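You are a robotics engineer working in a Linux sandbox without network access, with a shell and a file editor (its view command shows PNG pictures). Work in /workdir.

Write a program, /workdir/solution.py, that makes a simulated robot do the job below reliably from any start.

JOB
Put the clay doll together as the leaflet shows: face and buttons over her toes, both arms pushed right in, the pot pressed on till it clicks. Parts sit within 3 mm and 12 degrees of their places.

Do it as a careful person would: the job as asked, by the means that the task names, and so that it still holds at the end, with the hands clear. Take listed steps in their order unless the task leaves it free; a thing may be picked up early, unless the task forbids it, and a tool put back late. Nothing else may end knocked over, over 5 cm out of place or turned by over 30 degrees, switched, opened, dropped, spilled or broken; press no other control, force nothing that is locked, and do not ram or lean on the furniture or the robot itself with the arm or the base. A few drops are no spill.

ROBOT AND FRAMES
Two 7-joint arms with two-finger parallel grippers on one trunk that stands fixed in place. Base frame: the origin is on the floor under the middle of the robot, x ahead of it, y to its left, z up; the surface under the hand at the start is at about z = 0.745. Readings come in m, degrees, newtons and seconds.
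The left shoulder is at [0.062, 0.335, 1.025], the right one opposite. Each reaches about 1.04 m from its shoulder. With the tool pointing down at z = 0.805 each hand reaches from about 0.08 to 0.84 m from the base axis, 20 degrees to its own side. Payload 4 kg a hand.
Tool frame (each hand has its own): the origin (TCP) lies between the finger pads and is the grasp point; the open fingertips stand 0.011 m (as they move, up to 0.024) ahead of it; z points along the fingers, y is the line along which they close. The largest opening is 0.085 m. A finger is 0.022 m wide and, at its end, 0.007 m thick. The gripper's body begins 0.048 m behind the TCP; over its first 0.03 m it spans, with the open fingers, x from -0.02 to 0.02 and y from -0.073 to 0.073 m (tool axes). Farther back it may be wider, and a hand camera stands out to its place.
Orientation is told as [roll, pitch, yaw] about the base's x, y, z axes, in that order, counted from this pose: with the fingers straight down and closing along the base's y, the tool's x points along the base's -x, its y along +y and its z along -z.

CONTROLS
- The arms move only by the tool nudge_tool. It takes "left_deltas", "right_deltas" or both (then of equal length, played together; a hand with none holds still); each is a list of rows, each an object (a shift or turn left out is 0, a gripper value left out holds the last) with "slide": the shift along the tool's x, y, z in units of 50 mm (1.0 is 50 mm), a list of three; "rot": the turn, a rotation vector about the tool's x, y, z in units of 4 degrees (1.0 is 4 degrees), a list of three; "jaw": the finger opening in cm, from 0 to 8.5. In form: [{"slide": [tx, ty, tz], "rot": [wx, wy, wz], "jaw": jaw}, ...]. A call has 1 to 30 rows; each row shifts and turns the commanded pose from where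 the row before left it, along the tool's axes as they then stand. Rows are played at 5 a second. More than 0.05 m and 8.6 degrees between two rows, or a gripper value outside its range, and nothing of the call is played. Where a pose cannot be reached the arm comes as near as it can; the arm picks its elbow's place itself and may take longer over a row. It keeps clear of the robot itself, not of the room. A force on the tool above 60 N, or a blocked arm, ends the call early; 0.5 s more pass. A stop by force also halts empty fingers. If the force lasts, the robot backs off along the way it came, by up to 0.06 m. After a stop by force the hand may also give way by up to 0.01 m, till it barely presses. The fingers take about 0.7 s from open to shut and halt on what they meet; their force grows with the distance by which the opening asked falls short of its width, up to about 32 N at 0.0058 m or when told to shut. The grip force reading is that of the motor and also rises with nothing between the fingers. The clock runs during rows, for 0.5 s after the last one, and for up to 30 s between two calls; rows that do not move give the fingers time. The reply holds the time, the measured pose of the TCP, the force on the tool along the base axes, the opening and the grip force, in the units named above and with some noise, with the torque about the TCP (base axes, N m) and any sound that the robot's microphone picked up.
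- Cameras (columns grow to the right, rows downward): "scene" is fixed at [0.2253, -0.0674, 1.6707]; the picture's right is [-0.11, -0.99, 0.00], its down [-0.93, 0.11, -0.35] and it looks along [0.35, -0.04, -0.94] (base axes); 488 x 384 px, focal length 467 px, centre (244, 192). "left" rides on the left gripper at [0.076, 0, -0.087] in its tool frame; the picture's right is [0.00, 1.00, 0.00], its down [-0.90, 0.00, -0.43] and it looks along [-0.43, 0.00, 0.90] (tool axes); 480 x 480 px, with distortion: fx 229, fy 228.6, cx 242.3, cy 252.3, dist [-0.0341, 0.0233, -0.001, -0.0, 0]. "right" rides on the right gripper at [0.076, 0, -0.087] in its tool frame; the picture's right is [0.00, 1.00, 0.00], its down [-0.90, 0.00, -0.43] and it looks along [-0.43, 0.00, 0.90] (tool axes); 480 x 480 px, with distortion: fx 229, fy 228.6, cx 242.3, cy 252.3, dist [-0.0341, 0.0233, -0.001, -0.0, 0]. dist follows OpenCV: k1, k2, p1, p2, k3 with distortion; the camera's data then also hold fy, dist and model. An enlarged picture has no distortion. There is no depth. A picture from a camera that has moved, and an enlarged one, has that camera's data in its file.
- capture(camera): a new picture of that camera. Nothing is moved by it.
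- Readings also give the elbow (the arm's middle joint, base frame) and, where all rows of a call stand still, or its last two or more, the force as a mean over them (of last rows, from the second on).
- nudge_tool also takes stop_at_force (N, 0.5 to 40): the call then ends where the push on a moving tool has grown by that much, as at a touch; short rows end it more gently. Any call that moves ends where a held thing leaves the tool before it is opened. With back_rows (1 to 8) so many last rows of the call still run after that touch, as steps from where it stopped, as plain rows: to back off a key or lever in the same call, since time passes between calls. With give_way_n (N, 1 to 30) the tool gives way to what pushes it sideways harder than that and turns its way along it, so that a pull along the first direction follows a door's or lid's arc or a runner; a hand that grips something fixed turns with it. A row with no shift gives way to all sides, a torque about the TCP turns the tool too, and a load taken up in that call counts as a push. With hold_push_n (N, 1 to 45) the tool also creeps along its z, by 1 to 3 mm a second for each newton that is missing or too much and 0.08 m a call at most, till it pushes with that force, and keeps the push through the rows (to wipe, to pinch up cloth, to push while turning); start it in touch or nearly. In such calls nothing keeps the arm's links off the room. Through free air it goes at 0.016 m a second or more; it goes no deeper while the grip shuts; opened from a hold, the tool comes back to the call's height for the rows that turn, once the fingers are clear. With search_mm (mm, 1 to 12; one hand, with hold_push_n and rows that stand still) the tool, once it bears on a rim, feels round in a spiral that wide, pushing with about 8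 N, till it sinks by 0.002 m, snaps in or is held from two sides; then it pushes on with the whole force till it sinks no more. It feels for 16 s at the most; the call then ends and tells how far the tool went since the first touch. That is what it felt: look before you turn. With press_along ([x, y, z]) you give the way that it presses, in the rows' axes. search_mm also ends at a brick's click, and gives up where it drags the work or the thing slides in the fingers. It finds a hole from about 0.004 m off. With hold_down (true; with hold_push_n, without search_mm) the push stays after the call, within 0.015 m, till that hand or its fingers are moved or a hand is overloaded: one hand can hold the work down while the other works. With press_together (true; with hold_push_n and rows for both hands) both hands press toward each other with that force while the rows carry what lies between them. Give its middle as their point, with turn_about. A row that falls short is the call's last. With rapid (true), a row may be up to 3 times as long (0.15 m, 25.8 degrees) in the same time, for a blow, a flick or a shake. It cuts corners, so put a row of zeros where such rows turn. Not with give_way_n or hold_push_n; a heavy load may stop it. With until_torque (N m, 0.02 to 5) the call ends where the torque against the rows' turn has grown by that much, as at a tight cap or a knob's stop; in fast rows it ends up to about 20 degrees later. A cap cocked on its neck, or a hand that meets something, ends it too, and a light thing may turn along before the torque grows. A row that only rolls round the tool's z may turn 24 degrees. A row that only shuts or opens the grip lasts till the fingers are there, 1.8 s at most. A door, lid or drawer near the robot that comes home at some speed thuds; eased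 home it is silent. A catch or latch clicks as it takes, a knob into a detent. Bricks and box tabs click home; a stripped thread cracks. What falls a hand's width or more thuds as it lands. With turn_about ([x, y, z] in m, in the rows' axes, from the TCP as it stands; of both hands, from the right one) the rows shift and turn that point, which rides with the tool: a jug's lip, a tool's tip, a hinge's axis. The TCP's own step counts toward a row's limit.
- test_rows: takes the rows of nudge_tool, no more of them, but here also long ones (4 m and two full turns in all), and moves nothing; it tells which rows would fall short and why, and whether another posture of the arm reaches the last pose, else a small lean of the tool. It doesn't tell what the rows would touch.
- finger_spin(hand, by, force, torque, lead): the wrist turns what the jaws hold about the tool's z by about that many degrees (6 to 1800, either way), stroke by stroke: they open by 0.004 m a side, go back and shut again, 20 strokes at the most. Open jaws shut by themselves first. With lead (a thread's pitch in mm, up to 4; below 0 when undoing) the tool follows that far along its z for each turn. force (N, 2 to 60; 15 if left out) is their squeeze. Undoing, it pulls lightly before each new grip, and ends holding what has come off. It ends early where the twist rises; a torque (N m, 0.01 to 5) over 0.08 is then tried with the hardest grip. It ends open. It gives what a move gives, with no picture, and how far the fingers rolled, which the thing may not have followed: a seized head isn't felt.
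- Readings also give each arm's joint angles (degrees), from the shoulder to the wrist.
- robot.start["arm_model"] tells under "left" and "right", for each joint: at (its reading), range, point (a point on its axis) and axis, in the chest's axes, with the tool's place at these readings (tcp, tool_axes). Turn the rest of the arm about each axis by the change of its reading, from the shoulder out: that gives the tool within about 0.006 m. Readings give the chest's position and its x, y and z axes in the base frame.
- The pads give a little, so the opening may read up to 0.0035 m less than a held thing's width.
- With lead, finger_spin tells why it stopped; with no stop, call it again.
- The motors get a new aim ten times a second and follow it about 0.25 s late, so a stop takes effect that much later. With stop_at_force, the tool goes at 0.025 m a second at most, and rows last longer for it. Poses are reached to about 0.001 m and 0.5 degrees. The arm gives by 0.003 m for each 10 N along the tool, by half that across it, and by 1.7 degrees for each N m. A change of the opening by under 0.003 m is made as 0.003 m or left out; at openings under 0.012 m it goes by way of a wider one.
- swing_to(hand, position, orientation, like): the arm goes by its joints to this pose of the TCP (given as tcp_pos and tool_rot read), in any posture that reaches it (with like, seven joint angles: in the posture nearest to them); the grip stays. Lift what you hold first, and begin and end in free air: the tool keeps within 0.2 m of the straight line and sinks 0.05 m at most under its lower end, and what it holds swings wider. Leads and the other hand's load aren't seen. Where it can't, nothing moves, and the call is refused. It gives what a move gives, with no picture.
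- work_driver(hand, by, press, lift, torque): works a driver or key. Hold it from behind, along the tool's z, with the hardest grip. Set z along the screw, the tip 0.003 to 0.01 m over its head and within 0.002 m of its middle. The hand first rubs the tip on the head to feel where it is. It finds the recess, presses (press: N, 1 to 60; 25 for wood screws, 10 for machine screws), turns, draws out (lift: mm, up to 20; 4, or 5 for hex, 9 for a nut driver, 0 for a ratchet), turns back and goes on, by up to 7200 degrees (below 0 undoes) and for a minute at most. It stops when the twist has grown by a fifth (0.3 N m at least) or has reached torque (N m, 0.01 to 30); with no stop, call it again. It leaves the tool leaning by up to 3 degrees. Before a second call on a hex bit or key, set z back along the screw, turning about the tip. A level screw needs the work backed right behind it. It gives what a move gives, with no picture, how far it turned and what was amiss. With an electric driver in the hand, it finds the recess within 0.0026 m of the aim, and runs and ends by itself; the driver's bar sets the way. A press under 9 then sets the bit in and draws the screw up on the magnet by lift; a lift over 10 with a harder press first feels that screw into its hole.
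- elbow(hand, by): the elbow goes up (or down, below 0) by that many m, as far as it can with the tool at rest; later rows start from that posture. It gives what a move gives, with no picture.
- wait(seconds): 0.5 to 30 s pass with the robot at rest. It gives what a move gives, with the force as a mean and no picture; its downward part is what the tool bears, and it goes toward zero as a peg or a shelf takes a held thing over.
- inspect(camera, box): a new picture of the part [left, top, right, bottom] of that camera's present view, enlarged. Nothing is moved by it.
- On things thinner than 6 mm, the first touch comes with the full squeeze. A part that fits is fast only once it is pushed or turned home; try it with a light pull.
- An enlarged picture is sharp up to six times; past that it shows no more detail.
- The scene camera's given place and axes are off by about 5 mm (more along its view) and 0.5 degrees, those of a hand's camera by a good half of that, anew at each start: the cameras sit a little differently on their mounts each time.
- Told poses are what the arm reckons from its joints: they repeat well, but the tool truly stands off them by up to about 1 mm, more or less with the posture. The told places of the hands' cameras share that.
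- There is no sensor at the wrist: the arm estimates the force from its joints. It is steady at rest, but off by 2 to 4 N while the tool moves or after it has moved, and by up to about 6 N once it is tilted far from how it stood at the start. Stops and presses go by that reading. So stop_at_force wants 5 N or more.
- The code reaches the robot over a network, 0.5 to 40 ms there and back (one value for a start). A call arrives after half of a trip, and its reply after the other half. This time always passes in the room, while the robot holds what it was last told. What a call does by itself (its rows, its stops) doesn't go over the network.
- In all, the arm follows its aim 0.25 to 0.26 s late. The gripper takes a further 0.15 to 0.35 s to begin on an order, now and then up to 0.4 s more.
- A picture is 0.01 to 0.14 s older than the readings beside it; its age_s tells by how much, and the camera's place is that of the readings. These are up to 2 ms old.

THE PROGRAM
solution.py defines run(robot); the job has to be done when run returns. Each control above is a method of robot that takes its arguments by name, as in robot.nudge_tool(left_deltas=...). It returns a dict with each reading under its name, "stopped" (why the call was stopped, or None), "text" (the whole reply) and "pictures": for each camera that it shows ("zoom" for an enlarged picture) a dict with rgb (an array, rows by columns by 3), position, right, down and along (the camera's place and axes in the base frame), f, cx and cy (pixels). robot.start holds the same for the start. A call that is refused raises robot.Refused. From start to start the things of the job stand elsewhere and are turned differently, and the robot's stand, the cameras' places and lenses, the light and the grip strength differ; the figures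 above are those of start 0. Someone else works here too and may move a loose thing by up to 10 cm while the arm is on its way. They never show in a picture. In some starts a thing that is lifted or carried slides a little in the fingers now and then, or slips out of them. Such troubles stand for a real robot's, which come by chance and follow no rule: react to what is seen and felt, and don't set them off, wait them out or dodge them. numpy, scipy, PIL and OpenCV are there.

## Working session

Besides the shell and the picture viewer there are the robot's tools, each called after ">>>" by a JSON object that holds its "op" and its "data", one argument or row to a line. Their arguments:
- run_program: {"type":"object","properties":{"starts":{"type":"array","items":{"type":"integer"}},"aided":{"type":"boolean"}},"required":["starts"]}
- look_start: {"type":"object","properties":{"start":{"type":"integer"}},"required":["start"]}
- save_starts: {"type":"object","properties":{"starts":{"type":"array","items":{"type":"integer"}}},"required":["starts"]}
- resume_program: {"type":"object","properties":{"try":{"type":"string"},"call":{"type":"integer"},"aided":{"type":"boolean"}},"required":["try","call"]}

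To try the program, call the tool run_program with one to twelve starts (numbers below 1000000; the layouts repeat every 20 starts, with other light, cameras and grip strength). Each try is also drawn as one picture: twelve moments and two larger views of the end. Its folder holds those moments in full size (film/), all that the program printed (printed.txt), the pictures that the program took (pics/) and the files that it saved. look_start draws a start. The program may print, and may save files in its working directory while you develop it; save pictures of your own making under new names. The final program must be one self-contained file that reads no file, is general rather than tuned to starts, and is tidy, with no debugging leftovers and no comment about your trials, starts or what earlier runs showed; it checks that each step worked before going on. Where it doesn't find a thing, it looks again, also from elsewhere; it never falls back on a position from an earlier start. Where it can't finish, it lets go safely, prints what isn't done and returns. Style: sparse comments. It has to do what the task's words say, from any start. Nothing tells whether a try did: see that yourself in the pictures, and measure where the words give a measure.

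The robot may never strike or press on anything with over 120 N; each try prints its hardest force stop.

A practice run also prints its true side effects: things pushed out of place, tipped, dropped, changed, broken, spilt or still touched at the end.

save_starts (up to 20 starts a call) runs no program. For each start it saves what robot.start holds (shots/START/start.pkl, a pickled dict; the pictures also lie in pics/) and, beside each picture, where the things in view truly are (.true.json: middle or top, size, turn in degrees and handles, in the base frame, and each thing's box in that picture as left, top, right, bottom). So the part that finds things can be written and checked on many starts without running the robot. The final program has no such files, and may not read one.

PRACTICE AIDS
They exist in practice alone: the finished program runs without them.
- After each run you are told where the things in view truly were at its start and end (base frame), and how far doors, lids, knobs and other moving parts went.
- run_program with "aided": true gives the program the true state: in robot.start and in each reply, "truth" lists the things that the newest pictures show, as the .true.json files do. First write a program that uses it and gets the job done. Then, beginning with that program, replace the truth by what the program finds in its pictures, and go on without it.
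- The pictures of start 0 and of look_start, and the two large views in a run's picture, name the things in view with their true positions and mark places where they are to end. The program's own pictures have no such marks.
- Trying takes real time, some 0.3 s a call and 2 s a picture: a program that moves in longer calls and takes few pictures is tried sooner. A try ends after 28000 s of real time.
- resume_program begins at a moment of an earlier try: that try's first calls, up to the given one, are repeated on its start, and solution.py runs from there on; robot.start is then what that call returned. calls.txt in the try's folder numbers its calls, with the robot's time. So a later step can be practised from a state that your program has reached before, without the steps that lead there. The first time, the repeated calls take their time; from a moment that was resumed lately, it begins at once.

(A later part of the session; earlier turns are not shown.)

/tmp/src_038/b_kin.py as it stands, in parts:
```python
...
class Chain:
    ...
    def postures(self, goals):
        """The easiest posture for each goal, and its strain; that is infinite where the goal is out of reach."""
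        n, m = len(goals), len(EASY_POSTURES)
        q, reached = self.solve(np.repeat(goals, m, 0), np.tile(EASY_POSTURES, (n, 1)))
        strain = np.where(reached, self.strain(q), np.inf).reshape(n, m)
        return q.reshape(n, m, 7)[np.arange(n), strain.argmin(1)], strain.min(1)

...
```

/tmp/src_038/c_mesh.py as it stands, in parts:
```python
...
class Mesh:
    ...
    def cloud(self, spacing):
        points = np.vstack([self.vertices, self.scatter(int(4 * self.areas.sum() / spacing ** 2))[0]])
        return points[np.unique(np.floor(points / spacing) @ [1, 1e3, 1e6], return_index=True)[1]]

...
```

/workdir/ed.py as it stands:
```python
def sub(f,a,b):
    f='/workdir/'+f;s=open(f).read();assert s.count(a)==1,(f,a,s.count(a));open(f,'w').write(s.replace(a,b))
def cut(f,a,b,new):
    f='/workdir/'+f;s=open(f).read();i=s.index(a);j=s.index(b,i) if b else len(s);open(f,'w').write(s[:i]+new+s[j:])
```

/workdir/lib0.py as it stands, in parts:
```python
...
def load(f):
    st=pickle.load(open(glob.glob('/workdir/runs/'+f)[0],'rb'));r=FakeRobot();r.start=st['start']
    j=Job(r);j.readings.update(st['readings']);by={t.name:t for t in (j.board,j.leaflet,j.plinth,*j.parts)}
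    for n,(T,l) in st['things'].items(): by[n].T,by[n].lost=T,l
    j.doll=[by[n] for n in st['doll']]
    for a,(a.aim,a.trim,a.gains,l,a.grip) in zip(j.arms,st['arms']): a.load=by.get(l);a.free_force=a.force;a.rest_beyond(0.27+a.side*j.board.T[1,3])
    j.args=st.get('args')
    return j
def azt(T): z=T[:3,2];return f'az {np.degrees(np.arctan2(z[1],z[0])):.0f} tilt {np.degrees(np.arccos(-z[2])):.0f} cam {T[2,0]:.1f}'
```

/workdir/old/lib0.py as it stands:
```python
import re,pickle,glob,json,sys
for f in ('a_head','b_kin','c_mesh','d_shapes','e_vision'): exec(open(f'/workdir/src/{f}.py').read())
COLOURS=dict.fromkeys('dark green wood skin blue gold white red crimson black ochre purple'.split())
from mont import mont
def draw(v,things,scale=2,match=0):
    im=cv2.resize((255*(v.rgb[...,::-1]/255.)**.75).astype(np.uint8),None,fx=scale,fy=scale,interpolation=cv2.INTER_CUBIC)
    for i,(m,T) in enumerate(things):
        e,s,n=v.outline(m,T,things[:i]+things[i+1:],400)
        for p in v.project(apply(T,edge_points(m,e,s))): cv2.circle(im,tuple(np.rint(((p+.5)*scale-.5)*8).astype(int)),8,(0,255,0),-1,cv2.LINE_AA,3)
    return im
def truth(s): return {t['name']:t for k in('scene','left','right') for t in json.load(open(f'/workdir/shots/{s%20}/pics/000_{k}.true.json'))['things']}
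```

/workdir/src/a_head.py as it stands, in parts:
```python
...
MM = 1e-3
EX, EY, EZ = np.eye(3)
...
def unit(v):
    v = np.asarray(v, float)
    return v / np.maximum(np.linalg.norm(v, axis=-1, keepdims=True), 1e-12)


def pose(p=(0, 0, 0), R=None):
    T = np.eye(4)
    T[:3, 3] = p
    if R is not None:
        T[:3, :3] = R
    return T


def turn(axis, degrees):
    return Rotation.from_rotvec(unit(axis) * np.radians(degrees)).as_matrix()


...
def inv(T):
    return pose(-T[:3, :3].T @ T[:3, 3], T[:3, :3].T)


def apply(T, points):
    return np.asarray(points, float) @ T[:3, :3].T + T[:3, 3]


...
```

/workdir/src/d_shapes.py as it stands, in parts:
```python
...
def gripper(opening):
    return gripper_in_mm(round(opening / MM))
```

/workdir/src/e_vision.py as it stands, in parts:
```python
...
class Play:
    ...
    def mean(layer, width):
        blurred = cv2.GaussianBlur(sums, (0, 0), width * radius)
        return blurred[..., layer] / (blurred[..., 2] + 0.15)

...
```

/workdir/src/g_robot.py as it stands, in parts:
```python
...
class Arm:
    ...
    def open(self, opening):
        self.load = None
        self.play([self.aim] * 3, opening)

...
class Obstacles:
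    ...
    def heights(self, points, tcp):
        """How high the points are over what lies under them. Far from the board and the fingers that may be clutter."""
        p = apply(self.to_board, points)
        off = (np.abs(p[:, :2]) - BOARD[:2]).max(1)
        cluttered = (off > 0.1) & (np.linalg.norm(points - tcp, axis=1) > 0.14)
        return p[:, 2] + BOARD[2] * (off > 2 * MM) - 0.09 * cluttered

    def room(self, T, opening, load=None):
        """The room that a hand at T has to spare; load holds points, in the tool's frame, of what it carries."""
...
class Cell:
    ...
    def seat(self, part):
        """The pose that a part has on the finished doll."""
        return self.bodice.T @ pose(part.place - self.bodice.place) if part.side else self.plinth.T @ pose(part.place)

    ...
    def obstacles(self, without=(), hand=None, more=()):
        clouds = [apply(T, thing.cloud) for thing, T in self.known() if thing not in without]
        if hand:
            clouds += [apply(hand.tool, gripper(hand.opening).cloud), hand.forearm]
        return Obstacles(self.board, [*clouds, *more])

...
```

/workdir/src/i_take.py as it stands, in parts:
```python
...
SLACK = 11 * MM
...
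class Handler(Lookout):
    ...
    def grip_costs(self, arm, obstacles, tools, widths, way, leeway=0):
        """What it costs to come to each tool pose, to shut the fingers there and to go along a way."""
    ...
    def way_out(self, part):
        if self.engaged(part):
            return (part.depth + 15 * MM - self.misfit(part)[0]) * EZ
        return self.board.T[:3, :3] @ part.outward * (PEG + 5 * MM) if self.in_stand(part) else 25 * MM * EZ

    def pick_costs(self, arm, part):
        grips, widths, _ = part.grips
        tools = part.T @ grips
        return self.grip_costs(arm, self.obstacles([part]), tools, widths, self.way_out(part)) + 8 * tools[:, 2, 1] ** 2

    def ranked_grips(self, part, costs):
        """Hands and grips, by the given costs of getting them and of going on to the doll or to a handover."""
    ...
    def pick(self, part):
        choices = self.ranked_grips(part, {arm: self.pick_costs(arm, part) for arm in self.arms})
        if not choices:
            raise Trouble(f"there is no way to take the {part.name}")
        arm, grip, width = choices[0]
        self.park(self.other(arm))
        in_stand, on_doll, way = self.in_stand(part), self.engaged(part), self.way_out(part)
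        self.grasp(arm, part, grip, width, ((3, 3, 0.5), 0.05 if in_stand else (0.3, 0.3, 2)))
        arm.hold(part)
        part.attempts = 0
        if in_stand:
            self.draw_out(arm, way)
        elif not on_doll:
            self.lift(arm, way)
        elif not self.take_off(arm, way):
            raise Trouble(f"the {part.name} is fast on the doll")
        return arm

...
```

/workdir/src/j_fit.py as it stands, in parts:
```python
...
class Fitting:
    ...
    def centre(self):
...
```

```bash
cd /workdir && cat src/h_find.py
```

```text
# ---------------------------------------------------------------- finding things

def from_above(rays):
    return 6 * (1 + rays[..., 2])


class Lookout(Cell):
    """Finds the board, the leaflet and the parts."""

    def calibrate(self, arm):
        """Finds how the camera sits on its mount, from the fingers at three openings."""
        views, finger = [], make_finger()
        arm.trim = np.eye(4)
        for opening in (0.016, 0.045, 0.085):
            arm.open(opening)
            end = pose((0, arm.opening / 2, fingertip(arm.opening)))
            pads = [Thing("pad", finger, T=arm.tool @ pose(R=turn(EZ, a)) @ end) for a in (0, 180)]
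            views.append(arm.look(np.vstack([pad.points for pad in pads]), 10 * MM).of(pads))
            views[-1].screens = []
        told, results = [view.T for view in views], []
        for guess in product([0], (-6 * MM, 0, 6 * MM), (-7 * MM, 0, 7 * MM)):
            for view, T in zip(views, told):
                view.T = T @ pose(guess)
            fit(views, [Play(views, (2.5, 2.5, 4), 0)], (8, 4, 2, 1, 0.5, 0.3))
            score = np.mean([agreement([view], pad) for view in views for pad in view.groups[0]])
            results.append((score, inv(told[0]) @ views[0].T))
        if max(score for score, _ in results) < 0.55:
            raise Trouble(f"the {arm.name} camera doesn't make out its fingers")
        arm.trim = best_of(results)
        for view, T in zip(views, told):
            view.T = T @ arm.trim
            view.of(*zip(view.groups[0]))
        return views

    def overview(self):
        scene = self.call("capture", camera="scene")["pictures"]["scene"]
        views = [arm.look() for arm in self.arms]
        views.append(View(scene, camera_pose(scene), white_balance(scene, 1), self.screens()))
        if not self.board.lost:
            self.check_board(views)
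        return views

    def find_board(self, views):
        grid = table_grid(3 * MM) + (TABLE + BOARD[2]) * EZ
        felt = np.max([lookup(view.likeness[0], view.project(grid)) for view in views], 0) > 0.3
        felt = cv2.morphologyEx(felt.astype(np.uint8), cv2.MORPH_OPEN, np.ones((5, 5)))
        count, labels, stats, _ = cv2.connectedComponentsWithStats(felt)
        if count < 2:
            return False
        patch = grid[labels == 1 + stats[1:, cv2.CC_STAT_AREA].argmax()]
        middle, sides, angle = cv2.minAreaRect((patch[:, :2] / MM).astype(np.float32))
        if np.abs(np.sort(sides) * MM - 2 * BOARD[:2]).max() > 0.04:
            return False

        def suits(T):
            if not self.board.lost:
                return T[:3, 0] @ self.board.T[:3, 0]
            return sum(colour_scores(part.mesh, view, view.likeness, T[None, :3, :3],
                                     apply(T @ part.home, part.mesh.centre)[None])[0]
                       for part in self.parts for view in views)

        angle += 90 * (sides[0] > sides[1])
        place = (*np.multiply(middle, MM), TABLE + BOARD[2])
        self.board.T = max((pose(place, turn(EZ, angle + a)) for a in (0, 180)), key=suits)
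        self.board.lost = False
        fit([view.of([self.board]) for view in views[:2]], [Play([self.board], (10, 10, 1), (0, 0, 3))], (12, 6, 3))
        return True

    def check_board(self, views):
        """Finds the board anew if it has been moved. What is at its seat on it has gone along."""
        seated = [part for part in self.parts if gap(part.T, self.home(part))[0] < PEG]
        before, score = self.board.T, agreement([view.of([self.board]) for view in views[:2]], self.board)
        if self.find_board(views) and agreement(views[:2], self.board) > score + 0.25:
            for part in seated:
                part.T = self.home(part)
        else:
            self.board.T = before

    def find_leaflet(self, views):
        """It stands somewhere behind the board; its outline is tried at each place there."""
        results = []
        for angle in range(-24, 25, 3):
            self.leaflet.T = pose((self.board.T[0, 3] + 0.2, self.board.T[1, 3], TABLE), turn(EZ, angle))
            shifts = np.array(list(product(np.arange(-0.09, 0.1, 0.003), np.arange(-0.15, 0.15, 0.004), [0])))
            score = np.zeros(len(shifts))
            for view in views:
                points, normals = view.reduced(2).of([self.leaflet]).outline(self.leaflet, 60)
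                if len(points):
                    small = view.reduced(2)
                    edges = small.edginess(small.project(points + shifts[:, None]), normals)
                    score += (edges / (edges + 0.1)).sum(1)
            results.append((score.max(), shifted(self.leaflet.T, shifts[score.argmax()])))
        self.leaflet.T, self.leaflet.lost = best_of(results), False

    def survey(self):
        for arm in self.arms:
            arm.move(pose((arm.aim[0, 3], arm.rest[1, 3], 1.1), arm.aim[:3, :3]))
        for arm in self.arms:
            arm.swing(arm.rest)
        fingers = {arm: self.calibrate(arm) for arm in self.arms}
        for offset in ((0, 0, 0), (0, 0, 0.1), (0.1, 0.1, 0.1), (0.1, -0.1, 0.1)):
            for arm in self.arms:
                arm.move(shifted(arm.rest, offset), pause=2)
            views = self.overview()
            if self.find_board(views):
                break
        else:
            raise Trouble("the board is nowhere to be seen")
        self.find_leaflet(views)
        for arm in self.arms:
            arm.rest_beyond(0.27 + arm.side * self.board.T[1, 3])
        self.plinth.T, self.plinth.lost = self.board.T, False
        for part in self.parts:
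            part.T, part.lost = self.home(part), False
        self.inspect_kit(fingers)
        if self.plinth.lost:
            self.find_doll()
        for part in self.parts:
            if part.lost:
                with suppress(Trouble):
                    self.find(part)

    def inspect_kit(self, fingers):
        """Looks at each half of the board from two sides: for what is at its seat, and to trim the cameras."""
        seen = {arm: [] for arm in self.arms}
        for arm in self.arms:
            mine = [part for part in self.parts if (part.T[1, 3] - self.board.T[1, 3]) * arm.side > 0]
            middles = np.array([thing.centre for thing in (self.plinth, self.plinth, *mine)])
            for dislike in (from_above, lambda rays: 8 * (1 - rays @ unit([0.6, -0.6 * arm.side, -0.7]))):
                self.take_view(arm, middles, dislike, distance=0.27)
                seen[arm].append(arm.look().of([self.board]))
                seen[arm] += [arm.look(thing.points, 12 * MM).of([thing]) for thing in (self.plinth, *mine)]
            self.park(arm)
        views, kit = sum(seen.values(), []), [self.plinth, *self.parts]
        own = {thing: [view for view in views if view.groups == [[thing]]] for thing in kit}
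        for thing in kit:
            thing.lost = colouring(own[thing], thing) < 0.25
        views = [view for view in views if not view.groups[0][0].lost]
        told = {arm: fingers[arm][0].T @ inv(arm.trim) for arm in self.arms}
        plays = [Play([thing], (1, 1, 0), (0, 0, 2)) for thing in kit[:-2] if not thing.lost]
        plays.append(Play([self.board, *kit], (3, 3, 2), (0, 0, 1), self.board.T))
        plays += [Play(seen[arm] + fingers[arm], 2, 0.3) for arm in self.arms]
        plays += [Play(half, 0.5, 0.05) for arm in self.arms for half in np.array_split(seen[arm], 2)]
        fit(views + sum(fingers.values(), []), plays, (4, 2, 1, 0.5, 0.3))
        for thing in kit:
            thing.lost = not present(own[thing], thing)
        for arm in self.arms:
            arm.trim = inv(told[arm]) @ fingers[arm][0].T

    def examine(self, part, place):
        """Looks closely at a place from two sides, and sets the part's pose if it is there."""
        arm = self.free_hand(place)
        around = place + (part.mesh.radius + 8 * MM) * directions(20)
        self.park(self.other(arm))
        self.take_view(arm, around, from_above, distance=0.22)
        first = arm.look(around)
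        sight = unit(place - first.T[:3, 3])
        self.take_view(arm, around, lambda rays: 40 * (rays @ sight - 0.75) ** 2 + self.in_the_way(place, rays),
                       distance=0.22)
        views = [first, arm.look(around)]
        recognise(part, views, place)
        height = self.obstacles().heights(part.points, place).min()
        like_wood = part.side and agreement(views, part) < 0.5
        part.lost = like_wood or not (present(views, part) and -8 * MM < height < 0.06)
        part.T = shifted(part.T, np.clip(-height, 0, 2 * MM) * EZ)
        part.face_up()

    def in_the_way(self, place, rays):
        """A cost for lines of sight to a place that pass through known things."""
        points = self.obstacles().points[::10] - place
        points = unit(points[np.linalg.norm(points, axis=1) > 0.03])
        return 10 * np.maximum(0, 0.3 - cKDTree(points).query(-rays)[0])

    def find(self, part):
        """Looks for a part all over the table, from one side after another; for an arm in its stand, too."""
        part.lost = True
        for x, y in ((0, 0), (0.05, 0.12), (0.05, -0.12), (-0.2, 0.15), (-0.2, -0.15)):
            self.park(*self.arms)
            if y:
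                self.take_view(self.arms[y < 0], self.board.T[None, :3, 3] + (x, y, 0), from_above, distance=0.33)
            places = sightings(part, self.overview(), self.board)
            if part.side and not y:
                places.insert(0, apply(self.home(part), part.mesh.centre))
            for place in places:
                with suppress(Trouble):
                    self.examine(part, place)
                    if not part.lost and np.linalg.norm((part.centre - place)[:2]) > 20 * MM:
                        self.examine(part, part.centre)
                if not part.lost:
                    return
        raise Trouble(f"the {part.name} is nowhere to be seen")

    def doll_plays(self):
        return [Play(self.doll, (3, 3, 2), (0.02, 0.02, 3), self.plinth.T),
                *(Play([part], (0.2, 0.2, 0.2), (0.1, 0.1, 2)) for part in self.doll[1:])]

    def move_doll(self, T):
        """Sets the plinth's pose, and takes along what is on it."""
        change = T @ inv(self.plinth.T)
        for thing in self.doll:
            thing.T = change @ thing.T

    def whole_doll(self, arm, margin=6 * MM):
        return arm.look(np.vstack([thing.points for thing in self.doll]), margin).of(self.doll)

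    def doll_shift(self, view):
        """How far from her known place a view shows the doll; None if it doesn't show her."""
        told, middle, results = view.T, self.plinth.centre, []
        for reach, depth in ((4, 0), (12, 0), (12, -7), (12, 7)):
            view.T = shifted(told, depth * MM * unit(middle - told[:3, 3]))
            fit([view], [Play([view], reach / 2.5, 0)], (reach, reach / 2.5, 2))
            fit([view], [Play([view], 1.5, 0.7, pose(middle))], (2, 1, 1, 0.5))
            results.append((agreement([view], *self.doll) - reach / 300, apply(told @ inv(view.T), middle) - middle))
        return best_of(results + [(0.39, None)])

    def check_doll(self, arm):
        expected, view = self.plinth.T, self.whole_doll(arm)
        fit([view], self.doll_plays()[:1], (8, 3, 1))
        fit([view], [self.doll_plays()[0], Play([view], 0, 0.3, pose(self.plinth.centre))], (1.5, 1, 0.5))
        self.plinth.lost = not present([view], self.plinth)
        if self.plinth.lost:
            self.move_doll(expected)
            raise Trouble("the doll isn't where it was")
        return view

    def find_doll(self):
        """Finds the standing doll by its colours, then which way it is turned by its outline."""
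        def likeliest(views, reach, step):
            steps = np.arange(-reach, reach + MM, step)
            shifts = np.array(list(product(steps, steps, [0])))
            score = sum(colour_scores(thing.mesh, view, view.likeness, np.tile(thing.T[:3, :3], (len(shifts), 1, 1)),
                                      thing.centre + shifts) for thing in self.doll[:2] for view in views)
            return shifted(self.plinth.T, shifts[score.argmax()])

        self.park(*self.arms)
        self.move_doll(likeliest(self.overview(), 0.15, 6 * MM))
        self.plinth.lost = False
        arm = self.free_hand(self.plinth.centre)
        self.take_view(arm, self.plinth.points[::50], lambda rays: 10 * (rays[..., 2] + 0.7) ** 2 - rays[..., 0],
                       distance=0.26)
        self.move_doll(likeliest([self.whole_doll(arm, 20 * MM)], 24 * MM, 2 * MM))
        view = self.whole_doll(arm)
        fit([view], self.doll_plays()[:1], (4, 2, 1))
        T, feet, results = self.plinth.T, Thing("toes", Mesh(*toes())), []
        for angle in range(-180, 180, 6):
            self.move_doll(T @ pose(R=turn(EZ, angle)))
            fit([view], self.doll_plays()[:1], (1.5, 0.7))
            feet.T = self.plinth.T
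            marks = [feet, *(part for part in self.doll[1:] if part.turns == 1)]
            score = sum(agreement([view], mark) + colouring([view], mark) for mark in marks)
            results.append((score - abs(angle) / 360, feet.T))
        self.move_doll(best_of(results))
        self.check_doll(arm)

    def misfit(self, part):
        """How far a part stands out of its seat, how far beside its line, and by what angle it is turned from it."""
        T = inv(self.seat(part)) @ part.T
        out = T[:3, 3] @ part.outward
        angle = min(gap(T, spin)[1] for spin in spins(part.turns))
        return out, np.linalg.norm(T[:3, 3] - out * part.outward), angle

    def engaged(self, part):
        out, aside, _ = self.misfit(part)
        return not part.lost and -3 * MM < out < part.depth + 2 * MM and aside < 5 * MM

    def is_home(self, part):
        out, _, angle = self.misfit(part)
        if part.side:
            return self.engaged(part) and out < 1.4 * MM and angle < 10
        return self.engaged(part) and out < 2.5 * MM and angle < 10 and (part.fast or not part.snaps)

    def buttons_show(self, view):
        row = Thing("buttons", Mesh(*buttons()), T=self.bodice.T)
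        return len(view.outline(row)[0]) < 20 or agreement([view], row) + colouring([view], row) > 0.22

    def check_seat(self, arm, part):
        """Looks whether a part is home. It then counts as on the doll; so does an arm that sticks in its socket."""
        self.doll = [thing for thing in self.doll if thing is not part]
        front, outward = self.plinth.T[:3, 0], self.plinth.T[:3, :3] @ part.outward
        part.T, part.lost = self.seat(part), True
        self.take_view(arm, part.points[::20], lambda rays: 10 * (rays @ outward + 0.15) ** 2 - 3 * rays @ front
                       + sum(6 * (rays @ sight > 0.85) for sight in self.failed_sights))
        self.failed_sights.append(unit(part.centre - arm.camera[:3, 3]))
        self.check_doll(arm)
        self.failed_sights.clear()
        part.T = self.seat(part)
        view = arm.look(np.vstack([part.points, part.points + part.depth * outward]), 12 * MM)
        fit([view.of(self.doll + [part])], [Play([view], 1, 0)], (1.5, 0.7, 0.3))
        if part.side:
            fit([view.of([self.bodice])], [Play([view], 0.5, 0)], (0.7, 0.3))
        leeway = ((1, 3, 2), (8, 2, 3)) if part.side else ((0.2, 0.2, 3), 2 if part.snaps else (0.05, 0.05, 2))
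        for out in (0, part.depth - 6 * MM):
            part.T = shifted(self.seat(part), out * outward)
            part.lost = not follow([view.of([part])], part, *leeway)
            if self.engaged(part):
                if part is self.bodice and not self.buttons_show(view):
                    part.T = part.T @ pose(R=turn(EZ, 180))
                home = self.is_home(part)
                if home or part.side:
                    self.doll.append(part)
                return home
        part.lost = True
        return False
```

```bash
cd /workdir && cat lib0.py | head -50 && cat py && cat fo.py | head -30 && git status 2>/dev/null | head -3; grep -n "range(0, 180, 30)" src/f_parts.py
```

```text
import re,pickle,glob,json,sys,time
for f in sorted(glob.glob('/workdir/src/*.py')): exec(compile(open(f).read(),f,'exec'))
from mont import mont
np.set_printoptions(precision=2,suppress=True,linewidth=200)
def draw(v,scale=1):
    im=cv2.resize((255*(v.rgb[...,::-1]/255.)**.75).astype(np.uint8),None,fx=scale,fy=scale,interpolation=cv2.INTER_CUBIC)
    for g in v.groups:
      for t in g:
        P=v.outline(t)[0];ok=v.support(t)
        for p,o in zip(v.project(P),ok): cv2.circle(im,tuple(np.rint(((p+.5)*scale-.5)*8).astype(int)),7,(0,255,0) if o else (255,255,0),-1,cv2.LINE_AA,3)
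    return im
def truth(s): return {t['name']:t for k in('scene','left','right') for t in json.load(open(f'/workdir/shots/{s%20}/pics/000_{k}.true.json'))['things']}
class FakeRobot:
    class Refused(Exception): pass
def load(f):
    st=pickle.load(open(glob.glob('/workdir/runs/'+f)[0],'rb'));r=FakeRobot();r.start=st['start']
    j=Job(r);j.readings.update(st['readings']);by={t.name:t for t in (j.board,j.leaflet,j.plinth,*j.parts)}
    for n,(T,l) in st['things'].items(): by[n].T,by[n].lost=T,l
    j.doll=[by[n] for n in st['doll']]
    for a,(a.aim,a.trim,a.gains,l,a.grip) in zip(j.arms,st['arms']): a.load=by.get(l);a.free_force=a.force;a.rest_beyond(0.27+a.side*j.board.T[1,3])
    j.args=st.get('args')
    return j
def azt(T): z=T[:3,2];return f'az {np.degrees(np.arctan2(z[1],z[0])):.0f} tilt {np.degrees(np.arccos(-z[2])):.0f} cam {T[2,0]:.1f}'
#!/bin/bash
cd /workdir; export OMP_NUM_THREADS=1 OPENBLAS_NUM_THREADS=1 PYTHONPATH=$PYTHONPATH:/workdir; rm -f /tmp/a.png; exec python3 "$@"
exec(open('lib0.py').read())
def num(s): return np.array(s.split(),float)
def pic(d,n):
    I=[int(l.split()[0]) for l in open(d+'/calls.txt') if 'inspect' in l];Z=sorted(int(f.split('/')[-1].split('_')[0]) for f in glob.glob(d+'/pics/*_zoom.json'));assert len(I)==len(Z),(len(I),len(Z));n=Z[I.index(n)]
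    p=json.load(open(f'{d}/pics/{n:03d}_zoom.json'));p['rgb']=cv2.imread(f'{d}/pics/{n:03d}_zoom.png')[...,::-1];return p
def cases(name,before):
  for d in sorted(glob.glob('runs/029_start*')+glob.glob('runs/03*_start*')):
    L=open(d+'/log.txt').read();m=re.search(r"\[(\d+) \d+s\] === SAVED "+before,L)
    if not m: continue
    L=L[m.end():];g=re.search('GRASP '+name+r' (\w+)',L);w=re.search(r'shut ([\d.]+)',L)
    if not g or 'REL' not in L: continue
    P=re.findall(r"\[(\d+) \d+s\] \w+ ([\d.]+) [\d.]+ "+name+r" \[(.*?)\] \[(.*?)\] TRUE d\[(.*?)\] yaw (\S+) tilt (\d+)",L[:L.index('REL')])
    if len(P)!=5: continue
    T=lambda x:pose(num(x[2])*MM,Rotation.from_euler('xyz',num(x[3]),degrees=True).as_matrix())
    j=load(d[5:]+f'/state_{m[1]}.pkl');a=j.arms[g[1]=='right'];h=j.other(a);p=next(q for q in j.parts if q.name==name)
    c0,c1=int(P[2][0]),int(P[3][0]);p0,p1,p2=pic(d,c0),pic(d,c1-1),pic(d,c1)
    tool=camera_pose(p1)@inv(a.mount);p.T=camera_pose(p1)@inv(camera_pose(p0))@T(P[2])
    scr=j.known()+[(gripper(float(w[1])),tool)]
    views=[View(q,camera_pose(q)@x.trim,x.gains,scr).of(j.doll) for q,x in ((p1,a),(p2,h))]
    fit(views,[Play(views[1:],1.5,0),*j.doll_plays()],(4,2,1,.5))
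    yield d,p,[v.of([p]) for v in views],P[3],float(w[1])
80:        for k, angle in product((3, 7, 10), range(0, 180, 30)):
91:    bun = [((22, 0, 14), turn(EX, a) @ EY, 14.7, 2, edge) for a in range(0, 180, 30)]
```

```bash
cd /workdir && cat > t4.py <<'EOF'
exec(open('fo.py').read())
j=load('047_start10/state_818.pkl');p=j.parts[-2]
t=time.time();G,W,_=p.grips;print(len(G),time.time()-t)
t=time.time();c={a:j.pick_costs(a,p) for a in j.arms};print([np.isfinite(x).sum() for x in c.values()],time.time()-t)
t=time.time();r=j.ranked_grips(p,c);print(len(r),time.time()-t)
for a,g,w in r[:5]: print(a.name,azt(p.T@g),(p.T@g)[2,1].round(2),w)
EOF
./py t4.py
cp src/f_parts.py /tmp/f_old.py
cat > e.py <<'EOF'
from ed import *
sub('src/f_parts.py','''        for k, angle in product((3, 7, 10), range(0, 180, 30)):
            ahead = line[k + 1] - line[k - 1]
            pinches.append((line[k], turn(ahead, angle) @ unit(np.cross(ahead, EY)), 10, k / 2, edge + inner))
''','''        for k, angle in product((3, 7, 10), range(0, 180, 15)):
            ahead, cost = line[k + 1] - line[k - 1], k / 2 + angle % 30 / 5
            pinches.append((line[k], turn(ahead, angle) @ unit(np.cross(ahead, EY)), 10, cost, edge + inner))
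''')
EOF
python3 e.py; ./py t4.py
```

```text
5040 1.7249794006347656
[np.int64(0), np.int64(0)] 0.46497273445129395
0 7.126904726028442
9002 3.4090702533721924
[np.int64(0), np.int64(16)] 0.9885783195495605
4 13.746864080429077
right az 27 tilt 12 cam 0.2 -0.01 0.01
right az 35 tilt 4 cam -0.1 0.01 0.01
right az 54 tilt 4 cam 0.1 -0.02 0.01
right az 25 tilt 28 cam -0.5 0.01 0.01
```

```bash
cd /workdir && cat > t5.py <<'EOF'
exec(open('fo.py').read())
from scipy.spatial import ConvexHull
j=load('047_start10/state_818.pkl');rng=np.random.default_rng(0)
c0=j.parts[-2].centre.copy()
for p in j.parts[-2:]:
    V=p.mesh.vertices;H=ConvexHull(V);com=p.cloud.mean(0);st=[]
    for s,e in zip(H.simplices,H.equations):
        n=e[:3];q=com-(com@n+e[3])*n;A=V[s];b=np.linalg.lstsq(np.vstack([A.T,np.ones(3)]),np.r_[q,1],rcond=None)[0]
        ar=np.linalg.norm(np.cross(A[1]-A[0],A[2]-A[0]))/2
        if (b>-.02).all() and ar>20e-6 and all(n@m<.999 for m in st): st.append(n)
    for n in st:
        R=Rotation.align_vectors([[0,0,-1]],[n])[0].as_matrix()
        out=[]
        for k in range(5):
            Rr=Rotation.from_rotvec(rng.normal(0,.03,3)).as_matrix()@turn(EZ,rng.uniform(0,360))@R
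            t=c0-Rr@p.mesh.centre;t[2]=j.board.T[2,3]-(V@Rr[2]).min()+rng.normal(0,.0003)
            p.T=pose(t,Rr);p.lost=False
            if p is j.parts[-1]: j.parts[-2].T=j.seat(j.parts[-2])
            out.append(sum(int(np.isfinite(j.pick_costs(a,p)).sum()) for a in j.arms))
        print(p.name,n,out)
EOF
./py t5.py 2>&1 | grep -v Warn
```

```text
raised arm [-0.99  0.13  0.01] [0, 0, 0, 0, 0]
raised arm [-0.   -0.96  0.26] [758, 693, 895, 818, 517]
raised arm [-0.   -0.33 -0.94] [1296, 1287, 1289, 1162, 1358]
raised arm [0.97 0.24 0.03] [27, 0, 6, 8, 0]
lowered arm [ 0.75  0.35 -0.56] [2, 0, 0, 0, 0]
lowered arm [ 0.82  0.3  -0.49] [2, 0, 10, 0, 17]
lowered arm [-0.43 -0.84  0.33] [0, 2, 0, 2, 2]
```

```bash
cd /workdir && cat > t5.py <<'EOF'
exec(open('fo.py').read())
from scipy.spatial import ConvexHull
j=load('047_start10/state_818.pkl');rng=np.random.default_rng(0)
c0=j.parts[-2].centre.copy();print(c0,j.plinth.centre,j.board.T[:3,3])
for p in j.parts[-2:]:
    V=p.mesh.vertices;H=ConvexHull(V);com=p.cloud.mean(0);st=[]
    for s,e in zip(H.simplices,H.equations):
        n=e[:3];q=com-(com@n+e[3])*n;A=V[s];b=np.linalg.lstsq(np.vstack([A.T,np.ones(3)]),np.r_[q,1],rcond=None)[0]
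        ar=np.linalg.norm(np.cross(A[1]-A[0],A[2]-A[0]))/2
        if (b>-.02).all() and ar>20e-6 and all(n@m<.999 for m in st): st.append(n)
    for n in st:
        R=Rotation.align_vectors([[0,0,-1]],[n])[0].as_matrix()
        out=[]
        for k in range(4):
            Rr=Rotation.from_rotvec(rng.normal(0,.03,3)).as_matrix()@turn(EZ,rng.uniform(0,360))@R
            t=c0-Rr@p.mesh.centre;t[2]=j.board.T[2,3]-(V@Rr[2]).min()+rng.normal(0,.0003)
            p.T=pose(t,Rr);p.lost=False
            if p is j.parts[-1]: j.parts[-2].T=j.seat(j.parts[-2])
            G,W,_=p.grips;ob=j.obstacles([p])
            out.append([sum(int(np.isfinite(j.grip_costs(a,ob,p.T@G,W,25*MM*EZ,l*MM)).sum()) for a in j.arms) for l in (0,1,2)])
        print(p.name,n,out,sorted({(apply(p.T,np.array(c)*MM)[2]*1000-j.board.T[2,3]*1000).round(1).item() for c,*_ in p.pinches}))
EOF
./py t5.py 2>&1 | grep -v Warn; grep -n "def fingertip" -A45 src/d_shapes.py | head -90
```

```text
[ 0.72 -0.17  0.76] [ 0.63 -0.03  0.83] [ 0.63 -0.03  0.75]
raised arm [-0.99  0.13  0.01] [[0, 0, 0], [0, 0, 2], [0, 0, 0], [0, 0, 12]] [4.8, 5.3, 5.6, 7.1]
raised arm [-0.   -0.96  0.26] [[685, 716, 830], [758, 842, 936], [693, 763, 848], [895, 1017, 1105]] [14.5, 17.3, 21.1, 23.1]
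raised arm [-0.   -0.33 -0.94] [[1152, 1197, 1248], [1203, 1255, 1306], [1296, 1341, 1371], [1287, 1405, 1448]] [7.3, 20.9, 37.6, 49.7]
raised arm [0.97 0.24 0.03] [[2, 10, 18], [4, 13, 25], [6, 12, 22], [27, 43, 54]] [5.6, 5.9, 6.8, 7.3]
lowered arm [ 0.75  0.35 -0.56] [[0, 0, 0], [0, 0, 8], [0, 2, 8], [2, 6, 22]] [4.2, 5.1, 5.8, 8.5]
lowered arm [ 0.82  0.3  -0.49] [[6, 18, 24], [2, 14, 26], [2, 14, 30], [4, 9, 14]] [4.5, 5.6, 6.3, 8.8]
lowered arm [-0.43 -0.84  0.33] [[0, 0, 0], [0, 0, 2], [0, 6, 10], [0, 2, 2]] [4.7, 4.8, 5.7, 8.5]
98:def fingertip(opening):
99-    """How far the fingers' ends stand ahead of the TCP."""
100-    return np.sqrt(0.0575 ** 2 - (opening / 2 - 0.0056) ** 2) - 0.0331
101-
102-
103-class Gripper:
104-    """The hand at one opening, as prisms with rounded corners in the tool's frame; it is alike on both sides."""
105-
106-    def __init__(self, opening):
107-        w, t = opening / MM / 2, fingertip(opening) / MM
108-        pad = [((-11, w, t - 37.3), (11, w + 6.6, t), 1, 0)]
109-        finger = [((-8, w + 6.6, t - 45), (8, w + 13.5, t - 5), 1, 0), ((-15, w - 1, -48), (15, w + 35, t - 38), 1, 0),
110-                  ((-20, w / 2 + 3.5, -48), (20, w + 14, t - 42), 1, 0)]
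111-        body = [((-20, -74, -80), (20, 74, -47), 1, 0), ((-20, -64, -100), (20, 64, -80), 1, 0),
112-                ((-39, -39, -135), (39, 39, -95), 2, 39), ((-48, -48, -260), (48, 48, -135), 2, 48),
113-                ((-68, -68, -365), (68, 68, -260), 2, 68), ((-54, -22, -122), (-28, 22, -81), 1, 0),
114-                ((62, -17, -120), (102, 17, -80), 1, 12), ((30, -8, -135), (75, 8, -105), 1, 0),
115-                ((30, -48, -170), (75, 48, -138), 1, 0)]
116-
117-        low, high, axes, radii = zip(*pad, *finger, *body)
118-        low, high, radii = np.array(low) * MM, np.array(high) * MM, np.array(radii) * MM
119-        alongs = np.eye(3)[list(axes)]
120-        middles, halves = (low + high) / 2, (high - low) / 2 - (1 - alongs) * radii[:, None]
121-        self.middles, self.halves = (np.float32(values.T[..., None]) for values in (middles, halves))
122-        self.axes, self.radii = np.array(axes), radii
123-        self.margins = np.repeat([0.3, 1, 3, 5], [1, 1, 2, len(body)]) * MM
124-        pieces = []
125-        a = np.radians([1, 45, 89] + np.arange(0, 360, 90)[:, None]).reshape(-1, 1)
126-        for middle, half, along, radius in zip(middles, halves, alongs, radii):
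127-            out = np.cos(a) * EX + np.sin(a) * np.cross(along, EX)
128-            ring = (half * np.sign(out) + radius * out)[::1 if radius else 3]
129-            ends = np.array([size * ring + end * half * along for size, end in ((0, -1), (1, -1), (1, 1), (0, 1))])
130-            pieces += [((middle * [1, side, 1] + ends) / MM, "black") for side in ((1, -1) if middle[1] else (1,))]
131-        self.mesh = Mesh(*pieces)
132-        self.cloud = np.vstack([Mesh(*pieces[:4]).cloud(3 * MM), Mesh(*pieces[4:]).cloud(14 * MM)])
133-
134-    def room(self, points):
135-        """How far the points, in the tool's frame, stay outside of the hand and its margins; FAR at the most."""
136-        x, y, z = points[:, 0], np.abs(points[:, 1]), points[:, 2]
137-        near = (z < 0.025 + FAR) & (y < 0.08 + FAR) & (np.abs(x) < np.where(z < -0.05, 0.105, 0.025) + FAR)
138-        d = np.abs(np.float32([x[near], y[near], z[near]])[:, None] - self.middles) - self.halves
139-        k, n = np.nonzero(d.max(0) < FAR + (self.radii + self.margins)[:, None])
140-        across = outside(d[0, k, n], d[3 - self.axes[k], k, n]) - self.radii[k]
141-        return (outside(across, d[self.axes[k], k, n]) - self.margins[k]).min(initial=FAR)
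142-
143-
```

```bash
cd /workdir && cp /tmp/f_old.py src/f_parts.py && cat > e.py <<'EOF'
from ed import *
sub('src/f_parts.py','''        for k, angle in product((3, 7, 10), range(0, 180, 30)):
            ahead = line[k + 1] - line[k - 1]
            pinches.append((line[k], turn(ahead, angle) @ unit(np.cross(ahead, EY)), 10, k / 2, edge + inner))
''','''        for k, angle in product((3, 7, 10), range(0, 180, 15)):
            ahead = line[k + 1] - line[k - 1]
            axis = turn(ahead, angle) @ unit(np.cross(ahead, EY))
            pinches.append((line[k], axis, 13, 5 + k / 2, [(0, 3, 0.6)]))  # wide enough for a bend that lies flat
            if angle % 30 == 0:
                pinches.append((line[k], axis, 10, k / 2, edge + inner))
''')
EOF
python3 e.py; sed -i 's/for l in (0,1,2)/for l in (0,1)/' t5.py; ./py t5.py 2>&1 | grep -v Warn; ./py t4.py
```

```text
[ 0.72 -0.17  0.76] [ 0.63 -0.03  0.83] [ 0.63 -0.03  0.75]
raised arm [-0.99  0.13  0.01] [[0, 0], [0, 0], [0, 0], [0, 6]] [4.8, 5.3, 5.6, 7.1]
raised arm [-0.   -0.96  0.26] [[486, 518], [665, 717], [593, 626], [723, 819]] [14.5, 17.3, 21.1, 23.1]
raised arm [-0.   -0.33 -0.94] [[799, 829], [797, 833], [883, 911], [867, 978]] [7.3, 20.9, 37.6, 49.7]
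raised arm [0.97 0.24 0.03] [[4, 8], [4, 6], [6, 10], [14, 20]] [5.6, 5.9, 6.8, 7.3]
lowered arm [ 0.75  0.35 -0.56] [[0, 0], [0, 0], [0, 0], [4, 8]] [4.2, 5.1, 5.8, 8.5]
lowered arm [ 0.82  0.3  -0.49] [[8, 22], [2, 10], [4, 16], [4, 6]] [4.5, 5.6, 6.3, 8.8]
lowered arm [-0.43 -0.84  0.33] [[2, 2], [0, 0], [2, 8], [0, 2]] [4.7, 4.8, 5.7, 8.5]
6656 2.1860930919647217
[np.int64(0), np.int64(10)] 0.6951653957366943
2 9.073318004608154
right az 54 tilt 4 cam 0.1 -0.02 0.013000000000000001
right az 54 tilt 4 cam -0.1 0.02 0.013000000000000001
```

```bash
cd /workdir && cat > t6.py <<'EOF'
exec(open('fo.py').read())
j=load('047_start10/state_818.pkl');rng=np.random.default_rng(0)
c0=j.parts[-2].centre.copy()
for p,n in ((j.parts[-2],[-0.99,0.13,0.01]),(j.parts[-1],[.75,.35,-.56])):
  V=p.mesh.vertices;R=Rotation.align_vectors([[0,0,-1]],[n])[0].as_matrix()
  if p is j.parts[-1]: j.parts[-2].T=j.seat(j.parts[-2])
  for yaw in (0,120,240):
    Rr=turn(EZ,yaw)@R;t=c0-Rr@p.mesh.centre;t[2]=j.board.T[2,3]-(V@Rr[2]).min();p.T=pose(t,Rr)
    G,W,_=p.grips;T=p.T@G;ob=j.obstacles([p])
    ks=np.flatnonzero((T[:,2,2]<-.7)&(abs(T[:,2,1])<.3));Q=[]
    for k in ks:
        r=[]
        for w in(W[k],W[k]+SLACK):
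            h=gripper(w);c=h.mesh.vertices
            r+=[(ob.heights(apply(T[k],c),T[k][:3,3])-.3*MM+.05*np.minimum(c[:,2],0)).min(),h.room(apply(inv(T[k]),ob.points))]
        Q.append(r)
    Q=np.array(Q)*1000;print(p.name,yaw,len(ks),(Q>0).sum(0))
    for i in np.argsort(-Q.min(1))[:5]: k=ks[i];print('  ',Q[i],azt(T[k]),f'{T[k][2,1]:.2f} {T[k][2,0]:.2f}',W[k].round(4),[a.chain.postures(T[k][None])[1] for a in j.arms])
EOF
./py t6.py 2>&1 | grep -v Warn
```

```text
raised arm 0 254 [  0 123   0 123]
   [-0.62  2.91 -0.93  2.91] az -77 tilt 7 cam -0.0 -0.12 -0.01 0.013 [array([inf]), array([1.99])]
   [-0.62  2.91 -0.93  2.91] az -77 tilt 7 cam 0.0 0.12 0.01 0.013 [array([inf]), array([0.])]
   [-1.09 17.27 -1.43 17.27] az 158 tilt 27 cam 0.4 -0.09 0.45 0.01 [array([inf]), array([inf])]
   [-1.27  6.24 -1.63  6.24] az 155 tilt 35 cam 0.6 -0.09 0.57 0.01 [array([inf]), array([inf])]
   [-1.3  18.87 -1.68 18.59] az -79 tilt 8 cam 0.0 0.13 0.03 0.013 [array([inf]), array([0.01])]
raised arm 120 254 [ 0 64  0 37]
   [-1.3   2.05 -1.68  1.64] az 41 tilt 8 cam 0.0 0.13 0.03 0.013 [array([inf]), array([0.])]
   [-1.3   2.05 -1.68  1.64] az 41 tilt 8 cam -0.0 -0.13 -0.03 0.013 [array([inf]), array([0.])]
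   [-1.46  7.56 -1.82  5.05] az -176 tilt 8 cam -0.1 0.13 -0.05 0.013 [array([inf]), array([0.59])]
   [-1.46  7.56 -1.82  5.05] az -176 tilt 8 cam 0.1 -0.13 0.05 0.013 [array([inf]), array([inf])]
   [-1.81 11.99 -2.17  9.6 ] az -119 tilt 9 cam 0.1 0.13 0.09 0.013 [array([inf]), array([0.22])]
raised arm 240 254 [  0 194   0 194]
   [-0.62 21.68 -0.93 20.94] az 163 tilt 7 cam -0.0 -0.12 -0.01 0.013 [array([inf]), array([inf])]
   [-0.62 21.68 -0.93 20.94] az 163 tilt 7 cam 0.0 0.12 0.01 0.013 [array([inf]), array([inf])]
   [-1.19 16.82 -1.64 16.82] az 163 tilt 7 cam -0.0 -0.12 -0.01 0.01 [array([inf]), array([inf])]
   [-1.19 16.82 -1.64 16.82] az 163 tilt 7 cam 0.0 0.12 0.01 0.01 [array([inf]), array([inf])]
   [-1.3  25.   -1.68 20.08] az 161 tilt 8 cam 0.0 0.13 0.03 0.013 [array([inf]), array([inf])]
lowered arm 0 90 [ 0 22  0 14]
   [-1.19 -0.69 -1.48 -1.41] az 155 tilt 21 cam -0.3 -0.09 -0.35 0.01 [array([inf]), array([inf])]
   [-1.19 -0.69 -1.48 -1.41] az 155 tilt 21 cam 0.3 0.09 0.35 0.01 [array([inf]), array([inf])]
   [-1.45  4.9  -1.75  3.85] az 159 tilt 29 cam 0.5 0.09 0.47 0.01 [array([inf]), array([inf])]
   [-1.45  4.9  -1.75  3.85] az 159 tilt 29 cam -0.5 -0.09 -0.47 0.01 [array([inf]), array([inf])]
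   [-1.61 10.48 -1.92  9.4 ] az 162 tilt 37 cam 0.6 0.09 0.59 0.01 [array([inf]), array([inf])]
lowered arm 120 90 [ 0 42  0 42]
   [-0.39 21.4  -0.52 18.77] az -121 tilt 7 cam -0.1 -0.09 -0.07 0.013 [array([inf]), array([inf])]
   [-0.39 21.4  -0.52 18.77] az -121 tilt 7 cam 0.1 0.09 0.07 0.013 [array([inf]), array([inf])]
   [-0.41 19.13 -0.68 14.6 ] az -121 tilt 7 cam -0.1 -0.09 -0.07 0.01 [array([inf]), array([inf])]
   [-0.41 19.13 -0.68 14.6 ] az -121 tilt 7 cam 0.1 0.09 0.07 0.01 [array([inf]), array([inf])]
   [-0.84 22.   -1.12 17.95] az -93 tilt 13 cam 0.2 0.09 0.21 0.01 [array([inf]), array([inf])]
lowered arm 240 90 [ 0 74  0 70]
   [-0.41  8.35 -0.68  6.42] az -1 tilt 7 cam -0.1 -0.09 -0.07 0.01 [array([inf]), array([0.75])]
   [-0.41  8.35 -0.68  6.42] az -1 tilt 7 cam 0.1 0.09 0.07 0.01 [array([inf]), array([0.])]
   [-0.39  1.4  -0.52 -0.73] az -1 tilt 7 cam 0.1 0.09 0.07 0.013 [array([inf]), array([0.])]
   [-0.39  1.4  -0.52 -0.73] az -1 tilt 7 cam -0.1 -0.09 -0.07 0.013 [array([inf]), array([0.71])]
   [-0.84  7.62 -1.12  5.56] az 27 tilt 13 cam 0.2 0.09 0.21 0.01 [array([inf]), array([0.])]
```

```bash
cd /workdir && cat > e.py <<'EOF'
from ed import *
sub('src/f_parts.py','product((3, 7, 10), range(0, 180, 15))','product((3, 7, 10), range(0, 180, 6))')
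sub('src/f_parts.py','[(0, 3, 0.6)]))  # wide','[(0, 2.5, 0.6)]))  # wide')
EOF
python3 e.py; ./py t5.py 2>&1 | grep -v Warn; ./py t4.py
```

```text
[ 0.72 -0.17  0.76] [ 0.63 -0.03  0.83] [ 0.63 -0.03  0.75]
raised arm [-0.99  0.13  0.01] [[2, 16], [4, 12], [0, 14], [6, 16]] [4.8, 5.3, 5.6, 7.1]
raised arm [-0.   -0.96  0.26] [[658, 732], [860, 929], [799, 853], [971, 1090]] [14.5, 17.3, 21.1, 23.1]
raised arm [-0.   -0.33 -0.94] [[1137, 1178], [1123, 1187], [1247, 1296], [1160, 1294]] [7.3, 20.9, 37.6, 49.7]
raised arm [0.97 0.24 0.03] [[10, 24], [8, 15], [10, 20], [32, 40]] [5.6, 5.9, 6.8, 7.3]
lowered arm [ 0.75  0.35 -0.56] [[2, 2], [0, 0], [0, 0], [6, 16]] [4.2, 5.1, 5.8, 8.5]
lowered arm [ 0.82  0.3  -0.49] [[18, 36], [8, 20], [12, 28], [14, 20]] [4.5, 5.6, 6.3, 8.8]
lowered arm [-0.43 -0.84  0.33] [[2, 4], [0, 0], [2, 8], [0, 2]] [4.7, 4.8, 5.7, 8.5]
9156 2.8958027362823486
[np.int64(0), np.int64(30)] 1.0212857723236084
6 12.382261276245117
right az 108 tilt 10 cam -0.0 0.17 0.013000000000000001
right az 86 tilt 6 cam 0.1 -0.07 0.013000000000000001
right az 173 tilt 6 cam -0.1 -0.07 0.013000000000000001
right az 86 tilt 6 cam -0.1 0.07 0.013000000000000001
right az 12 tilt 4 cam -0.1 -0.03 0.013000000000000001
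```

```bash
cd /workdir && cat runs/04[4-7]_start*/log.txt | grep -o "shut 0\.0[01][0-9]*" | awk '{printf "%.4f\n",int($2*2000)/2000}' | sort | uniq -c; sed -i 's/axis, 13, 5 + k/axis, 12, 5 + k/' src/f_parts.py; sed -i 's/^c0=j.parts\[-2\].centre.copy();/c0=np.array([.58,-.13,.76]);/' t5.py; ./py t5.py 2>&1 | grep -v Warn; ./py t4.py
```

```text
      5 0.0075
     19 0.0080
     22 0.0135
[ 0.58 -0.13  0.76] [ 0.63 -0.03  0.83] [ 0.63 -0.03  0.75]
raised arm [-0.99  0.13  0.01] [[8, 24], [0, 10], [0, 22], [10, 22]] [4.8, 5.3, 5.6, 7.1]
raised arm [-0.   -0.96  0.26] [[1595, 1737], [1389, 1595], [1394, 1588], [1290, 1449]] [14.5, 17.3, 21.1, 23.1]
raised arm [-0.   -0.33 -0.94] [[2309, 2422], [2460, 2523], [2650, 2703], [2469, 2537]] [7.3, 20.9, 37.6, 49.7]
raised arm [0.97 0.24 0.03] [[5, 18], [16, 32], [14, 32], [16, 31]] [5.6, 5.9, 6.8, 7.3]
lowered arm [ 0.75  0.35 -0.56] [[5, 11], [0, 10], [0, 4], [0, 2]] [4.2, 5.1, 5.8, 8.5]
lowered arm [ 0.82  0.3  -0.49] [[26, 54], [15, 29], [12, 34], [6, 13]] [4.5, 5.6, 6.3, 8.8]
lowered arm [-0.43 -0.84  0.33] [[0, 0], [0, 0], [2, 10], [0, 0]] [4.7, 4.8, 5.7, 8.5]
9156 2.85979962348938
[np.int64(0), np.int64(28)] 1.0872223377227783
6 12.858449220657349
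right az 78 tilt 5 cam 0.0 -0.07 0.012
right az -123 tilt 4 cam -0.1 0.04 0.012
right az -3 tilt 5 cam -0.1 -0.04 0.012
right az 86 tilt 6 cam 0.1 -0.07 0.012
right az -24 tilt 9 cam 0.1 0.14 0.012
```

```bash
cd /workdir && cat > e.py <<'EOF'
from ed import *
sub('src/i_take.py','''    def pick_costs(self, arm, part):
        grips, widths, _ = part.grips
        tools = part.T @ grips
        return self.grip_costs(arm, self.obstacles([part]), tools, widths, self.way_out(part)) + 8 * tools[:, 2, 1] ** 2
''','''    def pick_costs(self, arm, part, leeway=0):
        grips, widths, _ = part.grips
        tools, way = part.T @ grips, self.way_out(part)
        return self.grip_costs(arm, self.obstacles([part]), tools, widths, way, leeway) + 8 * tools[:, 2, 1] ** 2
''')
sub('src/i_take.py','''        choices = self.ranked_grips(part, {arm: self.pick_costs(arm, part) for arm in self.arms})
        if not choices:
            raise''','''        for leeway in (0, 1.3 * MM):
            choices = self.ranked_grips(part, {arm: self.pick_costs(arm, part, leeway) for arm in self.arms})
            if choices:
                break
        else:
            raise''')
EOF
python3 e.py; grep -n "pick_costs" dbg.py; sed -i 's/for l in (0,1)/for l in (0,1.3)/; s/range(4)/range(6)/' t5.py; ./py t5.py 2>&1 | grep -v Warn
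cp src/f_parts.py /tmp/f_6.py
cat > e.py <<'EOF'
from ed import *
sub('src/f_parts.py','product((3, 7, 10), range(0, 180, 6))','product((3, 5, 7, 10, 12), range(0, 180, 10))')
sub('src/f_parts.py','if angle % 30 == 0:','if k in (3, 7, 10) and angle % 30 == 0:')
EOF
python3 e.py;  ./py t5.py 2>&1 | grep -v Warn; ./py t4.py
```

```text
[ 0.58 -0.13  0.76] [ 0.63 -0.03  0.83] [ 0.63 -0.03  0.75]
raised arm [-0.99  0.13  0.01] [[8, 28], [0, 10], [0, 24], [10, 27], [11, 28], [8, 27]] [4.6, 4.9, 5.6, 6.9]
raised arm [-0.   -0.96  0.26] [[1394, 1648], [1290, 1522], [1610, 1806], [966, 1197], [1213, 1334], [1370, 1567]] [13.8, 16.4, 20.4, 22.4]
raised arm [-0.   -0.33 -0.94] [[2386, 2537], [1989, 2101], [2507, 2553], [2969, 3032], [3126, 3188], [2599, 2636]] [8.0, 21.6, 38.3, 50.4]
raised arm [0.97 0.24 0.03] [[8, 36], [0, 0], [0, 0], [10, 19], [0, 0], [20, 44]] [5.4, 5.5, 5.8, 7.1]
lowered arm [ 0.75  0.35 -0.56] [[0, 10], [12, 30], [14, 28], [41, 51], [0, 0], [14, 43]] [5.8, 6.8, 7.0, 9.2]
lowered arm [ 0.82  0.3  -0.49] [[6, 22], [2, 26], [0, 20], [0, 0], [43, 64], [6, 30]] [5.4, 5.9, 7.2, 8.2]
lowered arm [-0.43 -0.84  0.33] [[0, 4], [0, 0], [0, 10], [4, 16], [2, 12], [8, 30]] [4.5, 4.7, 4.9, 7.3]
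Still running in the background as job /tmp/bash_jobs.1000/3d1474826847 (pid 4314).
```

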